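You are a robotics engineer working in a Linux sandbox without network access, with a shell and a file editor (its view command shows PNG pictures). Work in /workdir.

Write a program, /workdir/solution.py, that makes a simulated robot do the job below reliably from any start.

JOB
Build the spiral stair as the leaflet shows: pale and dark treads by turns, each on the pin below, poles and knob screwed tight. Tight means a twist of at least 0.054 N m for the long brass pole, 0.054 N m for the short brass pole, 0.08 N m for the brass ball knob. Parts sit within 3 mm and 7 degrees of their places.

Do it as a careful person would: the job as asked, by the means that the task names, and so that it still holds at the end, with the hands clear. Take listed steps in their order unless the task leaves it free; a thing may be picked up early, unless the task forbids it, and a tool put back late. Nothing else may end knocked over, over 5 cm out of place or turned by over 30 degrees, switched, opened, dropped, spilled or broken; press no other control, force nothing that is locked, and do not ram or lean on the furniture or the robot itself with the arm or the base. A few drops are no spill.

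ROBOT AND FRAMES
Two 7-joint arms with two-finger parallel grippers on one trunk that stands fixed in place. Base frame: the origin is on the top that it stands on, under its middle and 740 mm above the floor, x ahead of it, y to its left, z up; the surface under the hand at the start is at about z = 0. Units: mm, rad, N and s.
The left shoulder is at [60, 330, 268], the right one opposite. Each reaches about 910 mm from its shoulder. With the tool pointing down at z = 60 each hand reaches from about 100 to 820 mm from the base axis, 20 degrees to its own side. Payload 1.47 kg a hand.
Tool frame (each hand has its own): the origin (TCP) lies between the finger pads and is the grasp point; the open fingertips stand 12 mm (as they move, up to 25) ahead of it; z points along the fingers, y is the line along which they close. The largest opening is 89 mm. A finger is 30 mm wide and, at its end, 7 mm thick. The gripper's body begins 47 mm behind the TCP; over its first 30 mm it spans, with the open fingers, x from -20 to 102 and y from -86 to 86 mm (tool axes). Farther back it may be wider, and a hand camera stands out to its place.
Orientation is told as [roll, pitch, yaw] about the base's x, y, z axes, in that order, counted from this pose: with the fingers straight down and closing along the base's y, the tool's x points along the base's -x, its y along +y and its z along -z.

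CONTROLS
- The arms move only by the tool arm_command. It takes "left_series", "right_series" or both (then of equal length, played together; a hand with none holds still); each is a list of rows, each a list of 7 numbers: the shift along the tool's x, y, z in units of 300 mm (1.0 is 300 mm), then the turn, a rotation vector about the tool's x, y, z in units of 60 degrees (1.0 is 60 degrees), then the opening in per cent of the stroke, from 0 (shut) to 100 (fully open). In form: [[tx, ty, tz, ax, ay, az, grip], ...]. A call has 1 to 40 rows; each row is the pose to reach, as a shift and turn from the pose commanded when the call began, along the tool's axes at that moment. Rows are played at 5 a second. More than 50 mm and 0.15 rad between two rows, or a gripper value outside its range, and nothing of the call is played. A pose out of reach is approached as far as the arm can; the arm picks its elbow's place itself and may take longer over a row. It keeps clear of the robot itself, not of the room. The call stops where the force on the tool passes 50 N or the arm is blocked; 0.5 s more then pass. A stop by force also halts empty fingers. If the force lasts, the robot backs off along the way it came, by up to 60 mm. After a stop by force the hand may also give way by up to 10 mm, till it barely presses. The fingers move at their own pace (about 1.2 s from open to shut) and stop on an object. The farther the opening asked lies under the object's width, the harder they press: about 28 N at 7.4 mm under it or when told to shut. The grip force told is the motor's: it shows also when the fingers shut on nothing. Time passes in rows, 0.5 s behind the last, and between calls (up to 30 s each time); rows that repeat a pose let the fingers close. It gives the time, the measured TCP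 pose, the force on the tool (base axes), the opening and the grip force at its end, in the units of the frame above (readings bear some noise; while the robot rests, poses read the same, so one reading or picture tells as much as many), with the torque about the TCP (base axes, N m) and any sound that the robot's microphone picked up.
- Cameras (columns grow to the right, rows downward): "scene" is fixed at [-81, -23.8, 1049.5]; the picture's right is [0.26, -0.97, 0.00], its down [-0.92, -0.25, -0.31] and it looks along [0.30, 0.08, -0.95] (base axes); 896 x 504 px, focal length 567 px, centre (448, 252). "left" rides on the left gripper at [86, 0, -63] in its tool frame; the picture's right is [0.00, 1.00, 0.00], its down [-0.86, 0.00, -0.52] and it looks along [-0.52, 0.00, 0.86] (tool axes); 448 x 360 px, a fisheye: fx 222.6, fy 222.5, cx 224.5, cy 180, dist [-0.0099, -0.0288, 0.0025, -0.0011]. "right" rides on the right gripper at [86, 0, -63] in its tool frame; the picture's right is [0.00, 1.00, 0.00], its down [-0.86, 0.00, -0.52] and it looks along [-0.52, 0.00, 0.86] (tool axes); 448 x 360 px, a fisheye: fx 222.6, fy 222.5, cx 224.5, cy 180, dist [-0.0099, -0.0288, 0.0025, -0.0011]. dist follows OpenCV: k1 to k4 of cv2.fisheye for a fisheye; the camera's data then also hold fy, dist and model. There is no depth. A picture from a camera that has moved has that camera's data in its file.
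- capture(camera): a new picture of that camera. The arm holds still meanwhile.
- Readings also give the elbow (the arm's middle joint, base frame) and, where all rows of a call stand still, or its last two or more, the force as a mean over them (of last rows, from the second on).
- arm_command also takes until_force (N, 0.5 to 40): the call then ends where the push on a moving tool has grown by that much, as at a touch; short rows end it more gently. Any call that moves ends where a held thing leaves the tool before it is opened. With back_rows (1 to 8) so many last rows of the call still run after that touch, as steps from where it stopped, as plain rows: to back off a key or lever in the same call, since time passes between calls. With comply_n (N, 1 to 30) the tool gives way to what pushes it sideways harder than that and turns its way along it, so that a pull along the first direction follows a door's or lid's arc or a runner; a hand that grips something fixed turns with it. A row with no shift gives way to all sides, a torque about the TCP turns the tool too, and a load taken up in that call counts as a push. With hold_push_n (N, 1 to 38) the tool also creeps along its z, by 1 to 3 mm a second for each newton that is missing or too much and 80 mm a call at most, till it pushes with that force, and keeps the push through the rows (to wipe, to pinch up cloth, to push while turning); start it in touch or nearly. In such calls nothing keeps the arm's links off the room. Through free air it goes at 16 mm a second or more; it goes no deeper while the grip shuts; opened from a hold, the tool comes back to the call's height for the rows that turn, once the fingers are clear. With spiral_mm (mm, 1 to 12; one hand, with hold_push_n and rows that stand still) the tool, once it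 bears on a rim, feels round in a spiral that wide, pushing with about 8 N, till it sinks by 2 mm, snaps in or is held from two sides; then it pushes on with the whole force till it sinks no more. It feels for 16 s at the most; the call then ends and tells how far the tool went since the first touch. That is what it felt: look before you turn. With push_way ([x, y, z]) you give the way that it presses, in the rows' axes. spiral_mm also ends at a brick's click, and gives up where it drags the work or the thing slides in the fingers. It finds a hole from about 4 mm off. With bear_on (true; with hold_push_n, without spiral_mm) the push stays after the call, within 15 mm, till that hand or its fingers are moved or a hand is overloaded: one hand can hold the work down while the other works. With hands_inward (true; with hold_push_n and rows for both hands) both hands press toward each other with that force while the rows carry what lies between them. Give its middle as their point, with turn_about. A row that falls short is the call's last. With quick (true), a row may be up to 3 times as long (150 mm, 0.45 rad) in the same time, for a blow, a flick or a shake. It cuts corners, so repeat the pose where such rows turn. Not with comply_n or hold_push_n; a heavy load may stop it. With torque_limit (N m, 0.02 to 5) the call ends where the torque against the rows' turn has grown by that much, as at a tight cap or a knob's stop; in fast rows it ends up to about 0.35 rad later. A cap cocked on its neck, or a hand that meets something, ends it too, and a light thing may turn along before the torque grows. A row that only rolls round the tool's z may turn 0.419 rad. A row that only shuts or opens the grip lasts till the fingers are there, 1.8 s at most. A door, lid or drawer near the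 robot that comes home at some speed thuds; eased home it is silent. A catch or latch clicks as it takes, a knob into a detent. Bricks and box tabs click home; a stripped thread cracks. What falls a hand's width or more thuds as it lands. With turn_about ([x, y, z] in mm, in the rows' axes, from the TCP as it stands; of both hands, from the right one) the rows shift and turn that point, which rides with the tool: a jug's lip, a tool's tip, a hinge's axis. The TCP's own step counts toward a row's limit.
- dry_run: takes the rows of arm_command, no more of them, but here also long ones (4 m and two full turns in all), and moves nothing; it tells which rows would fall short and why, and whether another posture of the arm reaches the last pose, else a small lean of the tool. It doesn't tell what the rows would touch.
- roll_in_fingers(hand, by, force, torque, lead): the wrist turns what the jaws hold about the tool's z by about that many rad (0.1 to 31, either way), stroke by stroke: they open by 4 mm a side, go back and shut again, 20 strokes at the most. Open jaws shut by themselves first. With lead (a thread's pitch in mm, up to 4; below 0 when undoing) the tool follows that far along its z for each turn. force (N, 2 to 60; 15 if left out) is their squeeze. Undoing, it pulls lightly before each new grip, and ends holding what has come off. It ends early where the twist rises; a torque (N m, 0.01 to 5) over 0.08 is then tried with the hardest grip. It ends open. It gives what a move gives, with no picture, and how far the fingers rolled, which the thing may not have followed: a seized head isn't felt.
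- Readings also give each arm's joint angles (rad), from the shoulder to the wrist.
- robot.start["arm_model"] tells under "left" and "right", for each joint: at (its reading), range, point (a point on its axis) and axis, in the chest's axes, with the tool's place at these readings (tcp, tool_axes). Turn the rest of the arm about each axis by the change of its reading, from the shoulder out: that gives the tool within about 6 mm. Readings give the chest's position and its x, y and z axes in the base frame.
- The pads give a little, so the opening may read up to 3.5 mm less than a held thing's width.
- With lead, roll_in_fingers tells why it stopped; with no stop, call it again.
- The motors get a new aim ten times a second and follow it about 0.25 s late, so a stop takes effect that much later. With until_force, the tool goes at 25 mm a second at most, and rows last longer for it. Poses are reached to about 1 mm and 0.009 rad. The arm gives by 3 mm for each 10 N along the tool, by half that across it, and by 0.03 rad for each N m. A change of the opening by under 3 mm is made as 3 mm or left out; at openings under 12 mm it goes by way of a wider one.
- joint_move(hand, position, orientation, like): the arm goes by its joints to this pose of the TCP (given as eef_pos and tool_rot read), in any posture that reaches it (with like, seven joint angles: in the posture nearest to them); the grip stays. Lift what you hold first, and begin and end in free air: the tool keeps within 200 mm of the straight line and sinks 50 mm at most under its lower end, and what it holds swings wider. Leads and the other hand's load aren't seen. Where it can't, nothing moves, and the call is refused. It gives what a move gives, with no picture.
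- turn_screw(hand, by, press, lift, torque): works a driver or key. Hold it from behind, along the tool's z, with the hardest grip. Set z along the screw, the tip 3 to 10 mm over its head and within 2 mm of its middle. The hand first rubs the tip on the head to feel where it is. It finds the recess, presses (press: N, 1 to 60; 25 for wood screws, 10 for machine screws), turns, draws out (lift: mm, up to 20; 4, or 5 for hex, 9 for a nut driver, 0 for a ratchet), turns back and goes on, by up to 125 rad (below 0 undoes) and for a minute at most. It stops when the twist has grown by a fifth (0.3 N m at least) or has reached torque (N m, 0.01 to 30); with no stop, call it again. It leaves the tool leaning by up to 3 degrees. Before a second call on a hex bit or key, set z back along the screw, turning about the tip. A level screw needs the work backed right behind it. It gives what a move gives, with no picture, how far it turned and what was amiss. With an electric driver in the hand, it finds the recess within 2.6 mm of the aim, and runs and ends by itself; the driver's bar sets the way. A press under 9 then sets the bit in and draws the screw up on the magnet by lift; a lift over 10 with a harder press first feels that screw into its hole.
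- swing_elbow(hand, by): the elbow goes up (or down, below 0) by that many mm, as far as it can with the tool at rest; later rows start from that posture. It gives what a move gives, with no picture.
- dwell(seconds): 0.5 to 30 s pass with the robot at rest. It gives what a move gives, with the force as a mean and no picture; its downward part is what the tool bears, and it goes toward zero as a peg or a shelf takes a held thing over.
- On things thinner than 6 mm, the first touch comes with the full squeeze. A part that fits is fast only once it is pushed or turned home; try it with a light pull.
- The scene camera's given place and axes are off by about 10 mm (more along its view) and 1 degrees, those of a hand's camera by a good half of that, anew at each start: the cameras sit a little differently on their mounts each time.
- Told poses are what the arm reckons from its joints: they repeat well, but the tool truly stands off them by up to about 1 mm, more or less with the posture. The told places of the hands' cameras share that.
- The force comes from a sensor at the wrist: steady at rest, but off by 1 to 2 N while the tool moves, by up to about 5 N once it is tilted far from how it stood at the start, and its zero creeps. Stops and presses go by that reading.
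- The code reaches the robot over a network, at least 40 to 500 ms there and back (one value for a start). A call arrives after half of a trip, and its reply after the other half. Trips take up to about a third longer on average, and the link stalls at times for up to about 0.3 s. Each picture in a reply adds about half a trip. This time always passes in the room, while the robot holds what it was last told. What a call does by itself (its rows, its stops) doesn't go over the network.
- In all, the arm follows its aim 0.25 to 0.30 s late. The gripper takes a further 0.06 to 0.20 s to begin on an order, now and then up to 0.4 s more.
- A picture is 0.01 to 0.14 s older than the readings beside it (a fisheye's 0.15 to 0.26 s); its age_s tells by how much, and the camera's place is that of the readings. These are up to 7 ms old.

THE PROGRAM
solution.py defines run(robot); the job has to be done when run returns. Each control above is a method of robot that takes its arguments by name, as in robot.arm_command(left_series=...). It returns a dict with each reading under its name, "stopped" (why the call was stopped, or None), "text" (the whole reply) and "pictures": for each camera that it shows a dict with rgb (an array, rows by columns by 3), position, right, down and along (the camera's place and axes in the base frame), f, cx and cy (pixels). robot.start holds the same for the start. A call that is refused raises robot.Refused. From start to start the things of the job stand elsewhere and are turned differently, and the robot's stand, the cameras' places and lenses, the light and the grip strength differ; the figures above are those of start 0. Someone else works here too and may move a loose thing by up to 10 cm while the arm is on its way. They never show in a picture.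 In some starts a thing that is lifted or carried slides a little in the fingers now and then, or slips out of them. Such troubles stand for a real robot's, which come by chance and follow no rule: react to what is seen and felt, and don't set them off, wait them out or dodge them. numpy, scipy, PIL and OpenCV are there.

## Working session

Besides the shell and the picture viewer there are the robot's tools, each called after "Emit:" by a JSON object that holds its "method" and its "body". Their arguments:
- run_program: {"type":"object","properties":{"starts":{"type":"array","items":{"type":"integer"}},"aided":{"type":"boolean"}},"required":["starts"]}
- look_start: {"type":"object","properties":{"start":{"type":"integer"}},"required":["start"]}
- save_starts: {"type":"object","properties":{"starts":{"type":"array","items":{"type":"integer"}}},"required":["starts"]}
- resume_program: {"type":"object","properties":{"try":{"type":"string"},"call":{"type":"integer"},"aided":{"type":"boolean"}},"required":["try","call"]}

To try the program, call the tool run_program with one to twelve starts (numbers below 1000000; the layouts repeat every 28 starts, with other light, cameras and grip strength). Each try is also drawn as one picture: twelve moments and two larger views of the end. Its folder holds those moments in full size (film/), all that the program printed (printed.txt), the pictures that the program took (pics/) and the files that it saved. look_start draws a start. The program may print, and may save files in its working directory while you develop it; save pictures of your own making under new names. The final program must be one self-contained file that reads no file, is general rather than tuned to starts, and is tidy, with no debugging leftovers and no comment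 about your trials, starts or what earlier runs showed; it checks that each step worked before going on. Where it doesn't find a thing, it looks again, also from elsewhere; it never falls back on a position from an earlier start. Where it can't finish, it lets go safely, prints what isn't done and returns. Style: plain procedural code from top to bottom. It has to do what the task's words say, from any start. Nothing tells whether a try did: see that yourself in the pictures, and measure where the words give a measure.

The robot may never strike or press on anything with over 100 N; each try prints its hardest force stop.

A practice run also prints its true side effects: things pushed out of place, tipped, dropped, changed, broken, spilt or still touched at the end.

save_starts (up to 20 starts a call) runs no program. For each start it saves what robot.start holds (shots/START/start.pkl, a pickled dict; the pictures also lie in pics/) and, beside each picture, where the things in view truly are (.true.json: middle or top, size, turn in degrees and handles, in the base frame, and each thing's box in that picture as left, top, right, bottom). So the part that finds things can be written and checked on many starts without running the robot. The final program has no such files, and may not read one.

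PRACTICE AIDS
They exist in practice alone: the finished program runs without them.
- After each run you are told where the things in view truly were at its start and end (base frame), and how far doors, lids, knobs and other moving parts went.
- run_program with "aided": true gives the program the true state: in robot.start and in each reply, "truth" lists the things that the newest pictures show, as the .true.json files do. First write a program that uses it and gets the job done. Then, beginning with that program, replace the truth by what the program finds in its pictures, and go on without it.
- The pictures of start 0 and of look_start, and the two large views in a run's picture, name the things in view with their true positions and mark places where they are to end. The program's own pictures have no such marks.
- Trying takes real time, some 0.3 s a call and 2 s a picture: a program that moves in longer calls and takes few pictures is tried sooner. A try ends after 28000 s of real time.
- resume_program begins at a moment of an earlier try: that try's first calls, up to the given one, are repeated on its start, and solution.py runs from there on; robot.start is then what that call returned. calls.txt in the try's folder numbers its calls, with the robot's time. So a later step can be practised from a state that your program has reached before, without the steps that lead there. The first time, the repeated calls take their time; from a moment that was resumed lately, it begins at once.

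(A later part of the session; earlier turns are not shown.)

```bash
cd /workdir; ls; wc -l src/*.py; cat runs/031_start42/debug.txt | tail -80
```

```text
build.sh
cal1.py
cal2.py
cal3.py
dev.py
drops.py
exp_head.py
ff.py
ff2.pkl
ff49.pkl
ffx.pkl
final.py
kin.py
mock.py
mockall.sh
mockjob.py
mont.py
pics
runs
ry.py
sets.py
shapes.py
shots
show.py
sm.sh
solution.py
src
src_025
src_028
st.py
start0
sub.py
t_debug.py
t_jm.py
t_survey.py
t_x.py
tr.py
truthall.py
ts.py
vis.py
why.py
why2.py
why3.py
  189 src/a_shapes.py
   80 src/b2_fallen.py
  451 src/b_vision.py
  297 src/c_motion.py
  733 src/d_job.py
 1750 total
  [431] turn_to_pin -0.04 q0.83 below y-57.9 z188.2
  [434] check_seated q0.41 d[-0.7, 0.1, -0.6] r[1.1, 0.4, -0.1]
tread 8 is on
  [434] choose tread 9: [331.1, -229.5, 9.5] y-14.5 l1.3 0.3s left y-180 l28 w24
  [443] pick_up [330.0, -229.1, 9.9] y-14.7 l1.1 q0.75 w24.2
  [447] see_load q0.80/0.80 d[-0.5, -0.4, 0.5] r[-0.4, -0.6, -0.0] w24.2
  [447] line_up stair [324.3, -77.2, 10.0] y1.9 l0.0 axis [324.6, -76.8, 175.0] tool [309.0, -77.8, 205.4] y-178.2 l151.2
  [451] feel False off [-0.3, 0.1, 0.7] F[-0.5, 1.0, 0.3] w24.2
  [453] see_load q0.72/0.72 d[-0.1, -0.3, -0.3] r[-0.1, -0.1, 0.1] w24.2
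  [453] turn_to_pin -0.77 q0.71 below y-28.6 z213.5
  [455] feel False off [-0.4, -0.1, 2.3] F[-0.6, 2.1, 3.9] w24.2
  [456] see_load q0.71/0.71 d[0.0, 0.2, 0.3] r[0.2, 0.1, -0.1] w24.2
  [456] turn_to_pin -0.24 q0.67 below y-28.8 z204.7
  [459] check_seated q0.58 d[-0.1, 0.1, 1.4] r[2.4, -0.9, -0.7]
tread 9 is on
  [459] choose tread 10: [331.4, -329.4, 10.0] y-14.5 l0.3 2.3s right y-165 l0 w24 to [391.7, 100.2, 10.0] y-0.0 l0.0 > left y-165 l28 w24
  [471] pick_up [331.2, -329.7, 9.9] y-14.7 l0.4 q0.82 w24.2
  [475] see_load q0.74/0.74 d[-0.5, 0.1, 0.4] r[0.1, -0.3, -0.1] w24.2
  [478] feel True off [0.0, 0.7, 5.3] F[-0.3, -0.7, 0.6] w24.2
  [494] pick_up [390.0, 101.3, 9.8] y-0.2 l0.8 q0.74 w24.2
  [498] see_load q0.77/0.77 d[0.3, -1.2, 0.7] r[-0.1, 0.4, 0.5] w24.2
  [498] line_up stair [324.8, -76.8, 10.0] y1.1 l0.0 axis [324.3, -76.3, 192.0] tool [314.4, -88.4, 223.2] y-133.6 l152.5
  [502] feel False off [-0.4, -0.2, 0.2] F[-0.2, 0.9, 0.0] w24.2
  [504] see_load q0.68/0.68 d[-0.2, 0.2, -0.4] r[-0.0, 0.0, 0.1] w24.2
  [504] turn_to_pin -0.56 q0.81 below y1.3 z230.9
  [506] feel False off [-0.4, -0.0, 2.2] F[-1.1, 1.9, 4.1] w24.2
  [507] see_load q0.68/0.68 d[-0.1, -0.3, 0.5] r[0.1, 0.1, -0.0] w24.2
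  [507] turn_to_pin 0.05 q0.84 below y1.4 z222.4
  [510] check_seated q0.47 d[-1.1, -0.2, 0.2] r[0.4, 0.4, -1.1]
tread 10 is on
  [510] choose tread 11: [225.7, -329.5, 9.6] y-14.6 l0.1 1.7s right y-45 l22 w24 to [297.3, -366.8, 10.0] y90.0 l0.0 > right y-165 l28 w24
  [522] pick_up [226.4, -330.4, 9.4] y-14.5 l1.3 q0.89 w23.8
  [528] see_load q0.72/0.72 d[-0.5, -0.9, 0.5] r[-0.6, 1.0, -0.2] w23.8
  [531] feel True off [0.4, -0.5, 5.3] F[-0.9, -0.8, 0.1] w23.8
  [544] pick_up [296.6, -367.0, 9.8] y89.5 l0.7 q0.86 w24.2
  [549] see_load q0.90/0.90 d[-0.1, 0.1, 0.1] r[0.2, 0.1, -0.6] w24.2
  [549] line_up stair [325.7, -77.3, 10.0] y0.8 l0.0 axis [325.1, -77.5, 209.0] tool [321.2, -92.1, 239.9] y-104.6 l152.4
  [553] feel False off [0.1, -0.1, 0.5] F[0.0, -0.8, 0.2] w24.2
  [555] see_load q0.85/0.85 d[0.2, 0.0, 0.2] r[-0.0, -0.1, -0.1] w24.2
  [555] turn_to_pin -0.12 q0.70 below y31.0 z248.0
  [557] feel False off [0.1, 0.0, 2.4] F[-1.6, -0.5, 4.5] w24.2
  [558] see_load q0.84/0.84 d[0.0, 0.2, -0.1] r[0.0, 0.1, 0.0] w24.2
  [558] turn_to_pin 0.23 q0.76 below y31.3 z239.3
  [561] check_seated q0.69 d[-0.4, 0.2, 0.5] r[1.7, 0.0, -0.2]
tread 11 is on
  [561] choose landing: [450.5, -360.0, 11.6] y-1.4 l0.1 0.2s right y-145 l28 w24
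  [570] pick_up [450.3, -360.7, 9.5] y-1.5 l0.6 q0.72 w24.2
  [574] see_load q0.85/0.85 d[-0.8, 0.6, -1.3] r[-0.0, -0.2, -0.6] w24.2
  [574] line_up stair [325.7, -77.3, 10.0] y0.2 l0.0 axis [326.1, -77.6, 226.0] tool [333.8, -89.3, 255.5] y-55.3 l151.9
  [578] feel False off [-0.4, 0.2, -0.5] F[-0.6, -0.6, 0.1] w24.2
  [580] see_load q0.86/0.86 d[0.1, -0.3, -0.0] r[0.0, -0.3, 0.0] w24.2
  [580] turn_to_pin 0.76 q0.87 below y60.8 z263.7
  [582] feel True off [-0.3, 0.3, 2.9] F[-0.7, -1.2, 1.1] w24.2
  [583] see_load q0.86/0.86 d[-0.0, 0.2, 0.4] r[-0.0, -0.0, 0.0] w24.2
  [583] turn_to_pin 0.12 q0.89 below y60.8 z255.4
  [586] check_seated q0.55 d[-0.1, -0.4, -0.8] r[-1.1, -1.2, -0.1]
landing is on
  [586] choose knob: [327.8, 321.9, 19.0] y-67.0 l81.0 0.5s left y180 l53 w24 to [285.5, 172.0, 10.0] y45.0 l0.0 > left y-0 l0 w24
knob: it is no longer where it was
  [630] take_stock True 9v 11s stair [326.3, -76.1, 10.0] y0.6 l0.0 kno0.70/l81
  [630] choose knob: [328.0, 321.9, 19.0] y-64.8 l81.0 11.3s left y180 l53 w24 to [285.5, 172.0, 10.0] y45.0 l0.0 > left y-0 l0 w24
knob: it is no longer where it was
  [674] take_stock True 9v 11s stair [325.6, -75.8, 10.0] y1.6 l0.0 kno0.71/l81
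  [674] choose knob: [328.0, 321.9, 19.0] y-64.4 l81.0 10.3s left y180 l53 w24 to [285.5, 172.0, 10.0] y45.0 l0.0 > left y-0 l0 w24
knob: it is no longer where it was
  [718] take_stock True 9v 13s stair [326.2, -76.0, 10.0] y0.7 l0.0 kno0.70/l81
  [718] choose knob: [327.9, 321.8, 19.0] y-64.3 l81.0 11.0s left y180 l53 w24 to [285.5, 172.0, 10.0] y45.0 l0.0 > left y-0 l0 w24
  [729] pick_up [327.6, 321.7, 19.0] y-62.0 l81.0 q0.44 w23.0
  [734] see_load q0.43/0.44 d[0.0, 0.0, 0.0] r[0.0, 0.0, 0.0] w23.0
  [737] feel True off [-0.1, 0.3, 5.7] F[-0.3, 0.9, 1.3] w23.0
  [751] pick_up [285.1, 172.0, 10.0] y44.8 l0.2 q0.62 w23.0
  [755] see_load q0.62/0.62 d[0.0, 0.0, 0.0] r[0.0, 0.0, 0.0] w23.0
  [755] line_up stair [325.1, -76.8, 10.0] y1.2 l0.0 axis [326.7, -77.8, 244.0] tool [326.8, -77.7, 277.9] y0.2 l179.9
  [759] feel True off [0.3, -0.9, 8.8] F[-0.6, 1.0, 1.0] w22.6
  [762] feel True off [0.3, 0.0, 8.8] F[-0.6, 1.1, 0.9] w22.6
  [765] feel True off [-0.4, 0.3, 8.9] F[-0.7, 1.0, 0.9] w22.6
  [768] feel True off [-1.3, -0.6, 5.9] F[-2.8, 1.1, 1.3] w22.6
    771 roll_in_fingers ['time: 2061.7', 'fingers rolled: 5.603', 'strokes: 4', 'stopped: the twist at the wrist rose to the torque asked for'] [325.1, -77.0, 279.6] [330.7, -467.3, 250.2]
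knob is on
calls 775 real 1835 robot 2069.9
```

```bash
cd /workdir; cat src/d_job.py | head -400
```

```text
# ---------------------------------------------------------------- taking stock

# Where the cameras look from: ahead of the plinth, out to the arm's own side, height, pitch, turn in degrees.
PLINTH_TOUR = [(-70, 0, 230, 0.1, 20), (80, 20, 250, 0.2, 180)]
CLOSE_TOUR = [(-70, 0, 240, 0.1, 60), (30, 70, 240, 0.3, 100), (30, -70, 240, 0.3, 100)]
WIDE_TOUR = {"left": [(0, -40, 300, 0.4, 100), (-20, 220, 310, 0.2, 60), (60, 330, 310, 0.3, 120)],
             "right": [(20, -30, 320, 0.3, 80), (20, 160, 310, 0.3, 100), (0, 310, 310, 0.3, 90)]}


def look(job, arm):
    return make_view(job.robot.capture(camera=arm.name)["pictures"][arm.name], arm)


def tour(job, arm, stops):
    """Pictures from these stops, or from higher up where something is in the way."""
    views = []
    if arm.grip < 100:
        set_grip(job, arm, 100)
    for ahead, out, height, pitch, degrees in stops:
        for more in (0, 40, 80, 120, 160):
            pose = camera_over(job.bench.middle + [ahead, -arm.side * out], height + more, pitch, -arm.side * degrees * DEG)
            if find_route(job, arm, pose, 12):
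                travel(job, arm, pose)
                views.append(look(job, arm))
                break
    return views


def stair(job):
    return [(part.kind, part.place) for part in job.built]


def set_stair(job, pose):
    for part in job.built:
        part.pose = chain((np.array([*pose[0][:2], MAT_TOP]), spin(heading(pose[1]))), part.place)


def seats(job, step):
    """The poses in which a part can go on the stair; a round one can go on at any turn."""
    p, R = chain(job.built[0].pose, step.place)
    return [(p, R)] if step.kind in WEDGE else [(p, spin(a)) for a in np.arange(0, 360, 30) * DEG]


def tip_height(job):
    """How high the topmost stud's tip stands."""
    return MAT_TOP + BOSS_TOP + STUD + sum(POLE_BODY.get(part.kind, 0) for part in job.built)


def on_pole(job, pose):
    return norm(pose[0][:2] - job.built[0].pose[0][:2]) < 5


def find_bench(job):
    """Find the plinth, learn how the hand cameras sit, and return the pictures taken meanwhile."""
    right, left = job.arms["right"], job.arms["left"]
    views = tour(job, right, [(0, 90, 330, 0.3, 90)]) + tour(job, left, [(0, 140, 330, 0.3, 90)])
    pose, mark = find_stair(views, (150, 480, -300, 130), alone("plinth"))
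    for stop in ((-40, 170, 330, 0.3, 60), (0, 30, 330, 0.3, 110)):
        if mark < 0.5:
            park(job, left)
            pose, mark = find_stair(tour(job, right, [stop]), (120, 520, -340, 170), alone("plinth"))
    if mark < 0.5:
        raise Trouble("the plinth is not to be seen")
    job.bench, job.built = bench_round(*pose[0][:2]), [Record(kind="plinth", place=(np.zeros(3), np.eye(3)))]
    set_stair(job, pose)
    for arm in (left, right):
        park(job, partner(job, arm))
        views += tour(job, arm, WIDE_TOUR[arm.name][::-1] + PLINTH_TOUR)
        set_stair(job, calibrate([view for view in views if view.arm is arm], job.built[0].pose))
    return views


def follow_stair(job, views):
    """Find the stair again, where it was or anywhere near. Returns whether it was found."""
    x, y, _ = job.built[0].pose[0]
    near = best_views(views, job.built[0].pose[0])
    poses = [fit(near, stair(job), (job.built[0].pose[0], spin(a) @ job.built[0].pose[1]), LEVEL) for a in (0, 4 * DEG, -4 * DEG)]
    pose, mark = max(((pose, quality(near, stair(job), pose)) for pose in poses), key=lambda entry: entry[1])
    if mark < 0.4:
        pose, mark = max((pose, mark), find_stair(views, (x - 160, x + 160, y - 200, y + 200), stair(job)), key=lambda entry: entry[1])
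    if mark > 0.3:
        set_stair(job, pose)
    return mark > 0.3


def left_on_pole(job, views, kind):
    """A step that hangs on the pole at whatever height and turn, or None."""
    seat = chain(job.built[0].pose, job.steps[0].place)[0]
    near = best_views(views, seat + 30 * UP, 4)
    guesses = [(seat + z * UP, spin(a) @ DROOP) for z in np.arange(0, tip_height(job) - seat[2], 3) for a in np.arange(0, 360, 4) * DEG]
    part = near and best_fit(near, kind, likeliest(near, kind, guesses, 5), (1, 1, 5, 0.05, 0.05, 0.3), outlines(job.built))
    return part if part and part.quality > GOOD and on_pole(job, part.pose) and part.pose[0][2] > seat[2] - 5 else None


def missing(job):
    """The kinds of the parts that are still needed and have not been found."""
    kinds = [step.kind for step in job.steps]
    for part in job.loose:
        kinds.remove(part.kind)
    return kinds


def tell_colours(job, views, before):
    """Treads that have not moved keep their colour; of the others the lightest are the pale ones."""
    treads, unknown = [part for part in job.loose if part.kind == "tread"], []
    for part in treads:
        same = [old for old in before if old.kind == "tread" and old.seen and at_pose(old.pose, part.pose, 8, 0.2)]
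        part.pale, part.seen = bool(same) and same[0].pale, True
        unknown += [] if same else [(brightness(views, part), part)]
    lacking = sum(step.pale for step in job.steps) - sum(part.pale for part in treads)
    for rank, (light, part) in enumerate(sorted(unknown, key=lambda entry: -entry[0])):
        part.seen = "tread" not in missing(job)
        part.pale = rank < lacking if part.seen else light > 1.15


def take_stock(job, views, spots=()):
    """Find the stair and the parts that are still to go on it; fallen ones are looked for round the spots.
    Returns whether all were found."""
    if not follow_stair(job, views):
        return False
    x, y = job.bench.middle
    area, before, doubtful = (x - 230, x + 260, y - 470, y + 470), job.loose, []
    job.loose = []
    for part in find_steps(views, area, job.built, len(job.steps) + 10) if len(job.steps) > 1 else ():
        (job.loose if part.quality > GOOD and part.kind in missing(job) else doubtful).append(part)
    for kind in POLE_BODY:
        if kind in missing(job):
            poles = [part for part in job.loose if part.kind in POLE_BODY]
            job.loose += filter(None, [find_pole(views, area, kind, job.built, poles)])
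    feet = [part.pose[0] for part in job.loose if part.kind in POLE_BODY]
    if len(feet) == 2 and abs(norm(feet[0] - feet[1]) - 56) < 4:
        job.fixtures = [Record(kind="holder", pose=((feet[0] + feet[1]) / 2, spin(np.arctan2(*(feet[0] - feet[1])[1::-1]))))]
    knob = find_knob(views, area, things(job), outlines(job.built))
    job.loose += [knob] if knob and knob.quality > GOOD else []
    if job.steps[0].kind in WEDGE and job.steps[0].kind in missing(job):
        job.loose += filter(None, [left_on_pole(job, views, job.steps[0].kind)])
    hints = [middle_of(part)[:2] for part in doubtful[:2] + [knob] if part and part.quality > 0.42 and part.kind in missing(job)]
    for spot in [*spots[:1], *hints, *spots[1:]]:
        for kind in missing(job)[:3]:
            job.loose = apart(job.loose + list(filter(None, [find_fallen(views, kind, spot, outlines(things(job)))])))
    tell_colours(job, views, before)
    return not missing(job)


def survey(job, part=None):
    """Look closely where a part was last and over the whole mat, and again from elsewhere while any is missing."""
    views, spots = [], []
    if part:
        spots = [middle_of(part)[:2]]
        ahead, left = spots[0] - job.bench.middle
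        arm = job.arms[HANDS[int(left > 0)]]
        park(job, partner(job, arm))
        views += tour(job, arm, np.array(CLOSE_TOUR) + [ahead, abs(left), 50 * (part.kind in POLE_BODY), 0, 0])
    for ahead, out, degrees in ((0, 0, 0), (-50, 45, -30), (45, -45, 30)):
        for arm in sorted(job.arms.values(), key=lambda arm: arm.parked):
            park(job, partner(job, arm))
            views += tour(job, arm, np.array(WIDE_TOUR[arm.name]) + [ahead, out, 0, 0, degrees])
        everywhere = [job.bench.middle + [x, y] for y in (0, 190, -190, 380, -380) for x in (110, -90)]
        if take_stock(job, views, spots + everywhere * (ahead != 0)):
            return


# ---------------------------------------------------------------- ways to hold a part

OPENING = 45   # per cent, round a part
HOVER = 75.0


def grip_of(spot, between, R, width, mark=0.0, mounts=False, back=0.0):
    """A way to hold a part, with a spot of it at a point between the fingers: the tool's pose in the part's axes, the
    width it takes, a mark against it, whether the part can go on the stair like that, and how far the hand has to
    come and go along its fingers."""
    return Record(pose=(spot - R @ between, R), width=width, mark=mark, mounts=mounts, back=back)


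def slant(pitch, yaw):
    return tool_axes(0, pitch * DEG, yaw * DEG)


def clear_of_rest(kind, grip, way):
    """Whether an open hand that comes from this way misses what stands up on a step, other than what it grips."""
    rest = SPHERES[kind][SPHERES[kind][:, 2] > 7]
    rest = rest[norm(rest[:, :2] - outward(grip.pose, 22 * UP)[:2]) > 8]
    return all(box_gap(hand_boxes(OPENING * 0.89), np.c_[inward(shifted(grip.pose, far * way), rest[:, :3]), rest[:, 3]]) > 1
               for far in range(0, 60, 10))


def step_grips(kind):
    """A step is mounted by its hub, with the hand leaning back so that the pole passes between palm and camera.
    To be shifted it may be taken from any side, a tread also by its baluster."""
    behind, baluster = WEDGE[kind] / DEG - 180, np.array([*polar(63.2, 10.5), 28])
    mounting = [grip_of(9.9 * UP, [4, 0, 25], slant(28, behind + aside), 24, abs(aside) / 6, True) for aside in range(-45, 46, 15)]
    stances = [(8.5, 0, 0), (10.5, -4, 22), (11.5, -4, 40), (10.5, 4, -22)]
    stances += [(11.5, 0, 0), (12.5, -6, 22), (12.5, -8, 40), (12, -6, 55), (12, 6, -45)]   # for one that leans on the mat's edge
    shifting = [grip_of(height * UP, [x, 0, 25], slant(pitch, behind + aside), 24, abs(pitch) / 10 + height - 8.5)
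                for height, x, pitch in stances for aside in range(0, 360, 20)]
    if kind == "tread":
        shifting += [grip_of(baluster, [4, 0, 25], slant(pitch, yaw), 2.5, 12) for pitch in (26, 40, 55) for yaw in range(0, 360, 20)]
    return mounting + [grip for grip in shifting if clear_of_rest(kind, grip, UP)]


def step_pinches(kind):
    """A step that has fallen over is pinched by the faces of its plate or of its hub."""
    middle, half = WEDGE[kind] / DEG, WEDGE[kind] / DEG - 1.2   # its sides run this far to the left and right
    edges = [(np.add(polar(along, middle + side * half), polar(2, middle + side * (half + 90))), middle + side * (half + 90), 6)
             for side in (1, -1) for along in (34, 58)]
    edges += [((0, 0), middle + aside, RISE) for aside in (135, 180, 225)]
    pinches = []
    for xy, outside, width in edges:
        for aside in (0, 25, -25, 50, -50):
            z = np.array([*polar(-1, outside + aside), 0])
            pinches += [grip_of(np.array([*xy, width / 2]), [0, 0, 25 if width < RISE else 20], np.array([np.cross(y, z), y, z]).T,
                                width, abs(aside) / 10, back=25) for y in (UP, -UP)]
    return [grip for grip in pinches if clear_of_rest(kind, grip, -grip.pose[1][:, 2])]


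def lying_grips(spot, between, rest, widths):
    """Grips on a round part that lies like this; widths tells what it measures at each turn of the hand."""
    grips = [grip_of(rest @ spot, between, slant(pitch, yaw + back), width, width / 2 + abs(pitch - 5) / 10)
             for pitch in (0, 30, -30) for yaw, width in widths.items() for back in (0, 180)]
    for grip in grips:
        grip.pose = chain((np.zeros(3), rest.T), grip.pose)
    return grips


def knob_grips():
    """Along its axis to screw it on, slanting to stand it up, and from any side to shift it as it stands or lies."""
    ball_middle, turns = BALL_MIDDLE * UP, range(0, 360, 30)
    return ([grip_of(ball_middle, [0, 0, 15], slant(0, yaw), 24, 0, True) for yaw in turns]
            + [grip_of(ball_middle, [0, 0, 18], slant(pitch, 180), 24, abs(pitch - 53) / 3) for pitch in (48, 53, 58)]
            + [grip_of(ball_middle, [0, 0, 18], slant(30, yaw), 24, 10) for yaw in turns]
            + lying_grips(16 * UP, [0, 0, 19], KNOB_LYING, {0: 24, 15: 24, -15: 24, 90: 31}))


def pole_grips(body):
    """Along its axis to screw it on, slanting to stand it up, and across to shift it as it lies."""
    middle = (body / 2 + 8) * UP
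    return ([grip_of((body - 9) * UP, [0, 0, 0], slant(0, yaw), 12, 0, True) for yaw in range(0, 360, 30)]
            + [grip_of(middle, [-4, 0, 24], slant(-pitch, 0), 12, abs(pitch - 45) / 3) for pitch in (35, 45, 55)]
            + [grip_of(middle, [4, 0, 23], slant(59, 180), 12, 5)]
            + lying_grips(middle, [0, 0, 22], turn([0, 90 * DEG, 0]), {0: 12}))


GRIPS = {"tread": step_grips("tread"), "landing": step_grips("landing"), "knob": knob_grips(),
         **{kind: pole_grips(body) for kind, body in POLE_BODY.items()}}
PINCHES = {kind: step_pinches(kind) for kind in WEDGE}


# ---------------------------------------------------------------- planning a step

def drawn_back(tool, grip):
    return shifted(tool, -grip.back * tool[1][:, 2])


def hover(job, pose):
    """How far a part has to be lifted from a pose to be clear."""
    return max(HOVER, (tip_height(job) + 15 - pose[0][2]) * on_pole(job, pose))


def room(job, arm, tool, grip, rise, cloud):
    """The smallest gap round an open hand that comes down on a pose."""
    near = drawn_back(tool, grip)
    over = shifted(near, rise * UP)
    q = posture(arm, over) if tool[1][2, 2] < -0.5 else None
    if not within_limits(arm, q, 0.15):
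        return -np.inf
    return line_gap(job, arm, q, sweep(over, near, 30) + [tool] * bool(grip.back), OPENING * 0.89, cloud)[0]


def imagine(job, arm, tool, part=None, grip=None):
    """The job and the arm as they would be with this hand at a pose, holding a part, and the other at rest."""
    arms = {name: Record(**vars(real)) for name, real in job.arms.items()}
    for ghost in arms.values():
        ghost.aim = tool if ghost.name == arm.name else rest_pose(job, ghost)
        ghost.q, ghost.width, ghost.grip = posture(ghost, ghost.aim), OPENING * 0.89, OPENING
    arms[arm.name].held, arms[arm.name].in_hand = part, grip and invert(grip.pose)
    return Record(**{**vars(job), "arms": arms}), arms[arm.name]


def clouds_for(job, arm, part):
    """The obstacles for a hand that works on a part: all, and those other than the stair's poles."""
    resting = imagine(job, arm, rest_pose(job, arm), part)
    return obstacles(*resting), obstacles(*resting, [other for other in job.built if other.kind in POLE_BODY])


def holds_at(job, part, pose, grips):
    """The holds that have room to take a part from a pose, the best first."""
    found, rise = [], hover(job, pose)
    for arm in job.arms.values():
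        clouds = clouds_for(job, arm, part)
        for grip in grips:
            tool = chain(pose, grip.pose)
            gap = room(job, arm, tool, grip, rise, clouds[int(on_pole(job, pose))])
            if gap > 4 and (grip.mounts or not on_pole(job, pose)):
                mark = grip.mark + 20 * sum(arm is other and at_pose(tool, tried, 10, 0.4) for other, tried in job.failed)
                found.append(Record(arm=arm, grip=grip, over=shifted(drawn_back(tool, grip), rise * UP), clouds=clouds,
                                    merit=min(gap, 12) - mark - norm(tool[0] - arm.points[0]) / 60))
    return sorted(found, key=lambda hold: -hold.merit)


def beside_stair(job, kind, seat, tool):
    """The tool's pose that holds a part clear over the stair and so far aside that the camera sees the stud."""
    tops = np.vstack([spheres_at(part.kind, part.pose) for part in job.built])
    clear = max(tip_height(job) + 10, (tops[:, 2] + tops[:, 3]).max() + 6 if kind in WEDGE else 0)
    toward_camera = tool[1][:, 0] * [1, 1, 0] / norm(tool[1][:2, 0])
    return shifted(tool, toward_camera * (42 if kind in WEDGE else -22) + (clear - seat[0][2]) * UP)


def first_that_fits(job, part, holds, goals, on_stair=False):
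    """The first hold with room and a clear way to bring a part to one of these poses, as a move."""
    for hold in holds:
        arm, grip = hold.arm, hold.grip
        for goal in goals:
            tool = chain(goal, grip.pose)
            over = beside_stair(job, part.kind, goal, tool) if on_stair else shifted(tool, HOVER * UP)
            if (arm.side * (tool[0][1] - job.bench.middle[1]) < 200
                    and room(job, arm, tool, grip, over[0][2] - tool[0][2] + 15, hold.clouds[on_stair]) > 5
                    and find_route(*imagine(job, arm, hold.over, part, grip), over)):
                if not find_route(*imagine(job, arm, rest_pose(job, arm)), hold.over):
                    break
                if find_route(*imagine(job, arm, over), rest_pose(job, arm)):
                    return Record(arm=arm, grip=grip, goal=goal, on_stair=on_stair)
    return None


def places_for(job, part, turns):
    """Poses, turned like these about the vertical, in which a part touches the mat where that is freest."""
    cloud = np.vstack([spheres_at(other.kind, other.pose) for other in things(job) if other is not part])
    spots = np.array([[*(job.bench.middle + [x, y]), MAT_TOP] for x in range(-40, 111, 15) for y in range(-330, 331, 15)])
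    merits = np.minimum((cdist(spots[:, :2], cloud[:, :2]) - cloud[:, 3]).min(1), 110) - norm(spots - part.pose[0]) / 25
    middle, poses = SPHERES[part.kind][:, :3].mean(0), []
    for _ in range(5):
        spot = spots[merits.argmax()]
        merits[norm(spots - spot) < 70] = -np.inf
        for R in [spin(a) @ R for R in turns for a in np.arange(0, 360, 45) * DEG]:
            poses.append((spot - [*(R @ middle)[:2], lowest(part.kind, R)], R))
    return [pose for pose in poses if sphere_gap(spheres_at(part.kind, pose), cloud) > 8]


def has_fallen(part):
    return part.kind in WEDGE and lean(part.pose[1]) > 40 * DEG


def resting_places(job, part):
    """Where a part can be put down: upright or, a round one, lying. A fallen step is let go on an edge,
    so tilted that it settles upright."""
    if has_fallen(part):
        way = turn_between(part.pose[1], upright(part.pose[1][:, 2]) @ part.pose[1])
        return [pose for tilt in (40, 55) for pose in places_for(job, part, [turn(way * (1 - tilt * DEG / norm(way))) @ part.pose[1]])]
    lying = [] if part.kind in WEDGE else [KNOB_LYING if part.kind == "knob" else turn([0, 90 * DEG, 0])]
    return places_for(job, part, [np.eye(3)]) + (places_for(job, part, lying) if lying else [])


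def moves_by_way_of(job, step, part, pose, places, stops):
    """Moves that bring a part from a pose on to the stair, putting it down at so many of these places between."""
    if not stops:
        grips = [grip for grip in GRIPS[part.kind] if grip.mounts and (part.kind in WEDGE or lean(pose[1]) < 0.3)]
        last = first_that_fits(job, part, holds_at(job, part, pose, grips), seats(job, step), True)
        return last and [last]
    hopeful = list(places)
    for hold in holds_at(job, part, pose, GRIPS[part.kind])[:20]:
        while first := first_that_fits(job, part, [hold], hopeful):
            rest = moves_by_way_of(job, step, part, first.goal, places, stops - 1)
            if rest:
                return [first] + rest
            hopeful = [place for place in hopeful if place is not first.goal]
    return None


def shift_aside(job, part, places):
    """The move, if there is one, that brings a part to one of these places."""
    grips = PINCHES[part.kind] if has_fallen(part) else GRIPS[part.kind]
    return list(filter(None, [first_that_fits(job, part, holds_at(job, part, part.pose, grips), places)]))


def choose(job, step):
    """The part to take for a step, and the fewest moves that get it on to the stair or, if it has fallen, upright.
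    One that has fallen or lies on something else comes first. Failing all that, it is shifted just as it lies,
    or else a part next to it is."""
    parts = [part for part in job.loose if part.kind == step.kind and (step.kind != "tread" or part.pale == step.pale)]
    parts.sort(key=lambda part: norm(part.pose[0] - job.built[0].pose[0]))
    astray = [part for part in parts if has_fallen(part) or middle_of(part)[2] > SPHERES[part.kind][:, 2].mean() + MAT_TOP + 5]
    for group in (astray, [part for part in parts if all(part is not other for other in astray)]):
        for stops in range(3):
            for part in group:
                if not has_fallen(part):
                    moves = moves_by_way_of(job, step, part, part.pose, resting_places(job, part) if stops else [], stops)
                else:
                    moves = [] if stops else shift_aside(job, part, resting_places(job, part))
                if moves:
                    return part, moves
    neighbours = [other for other in job.loose if any(0 < norm(middle_of(other) - middle_of(part)) < 130 for part in parts)]
    for part in parts + neighbours:
        if moves := shift_aside(job, part, resting_places(job, part) + places_for(job, part, [part.pose[1]])):
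            return part, moves
    raise Trouble("no hand has room to take it" if parts else "it is not to be seen")


# ---------------------------------------------------------------- taking and putting down
```

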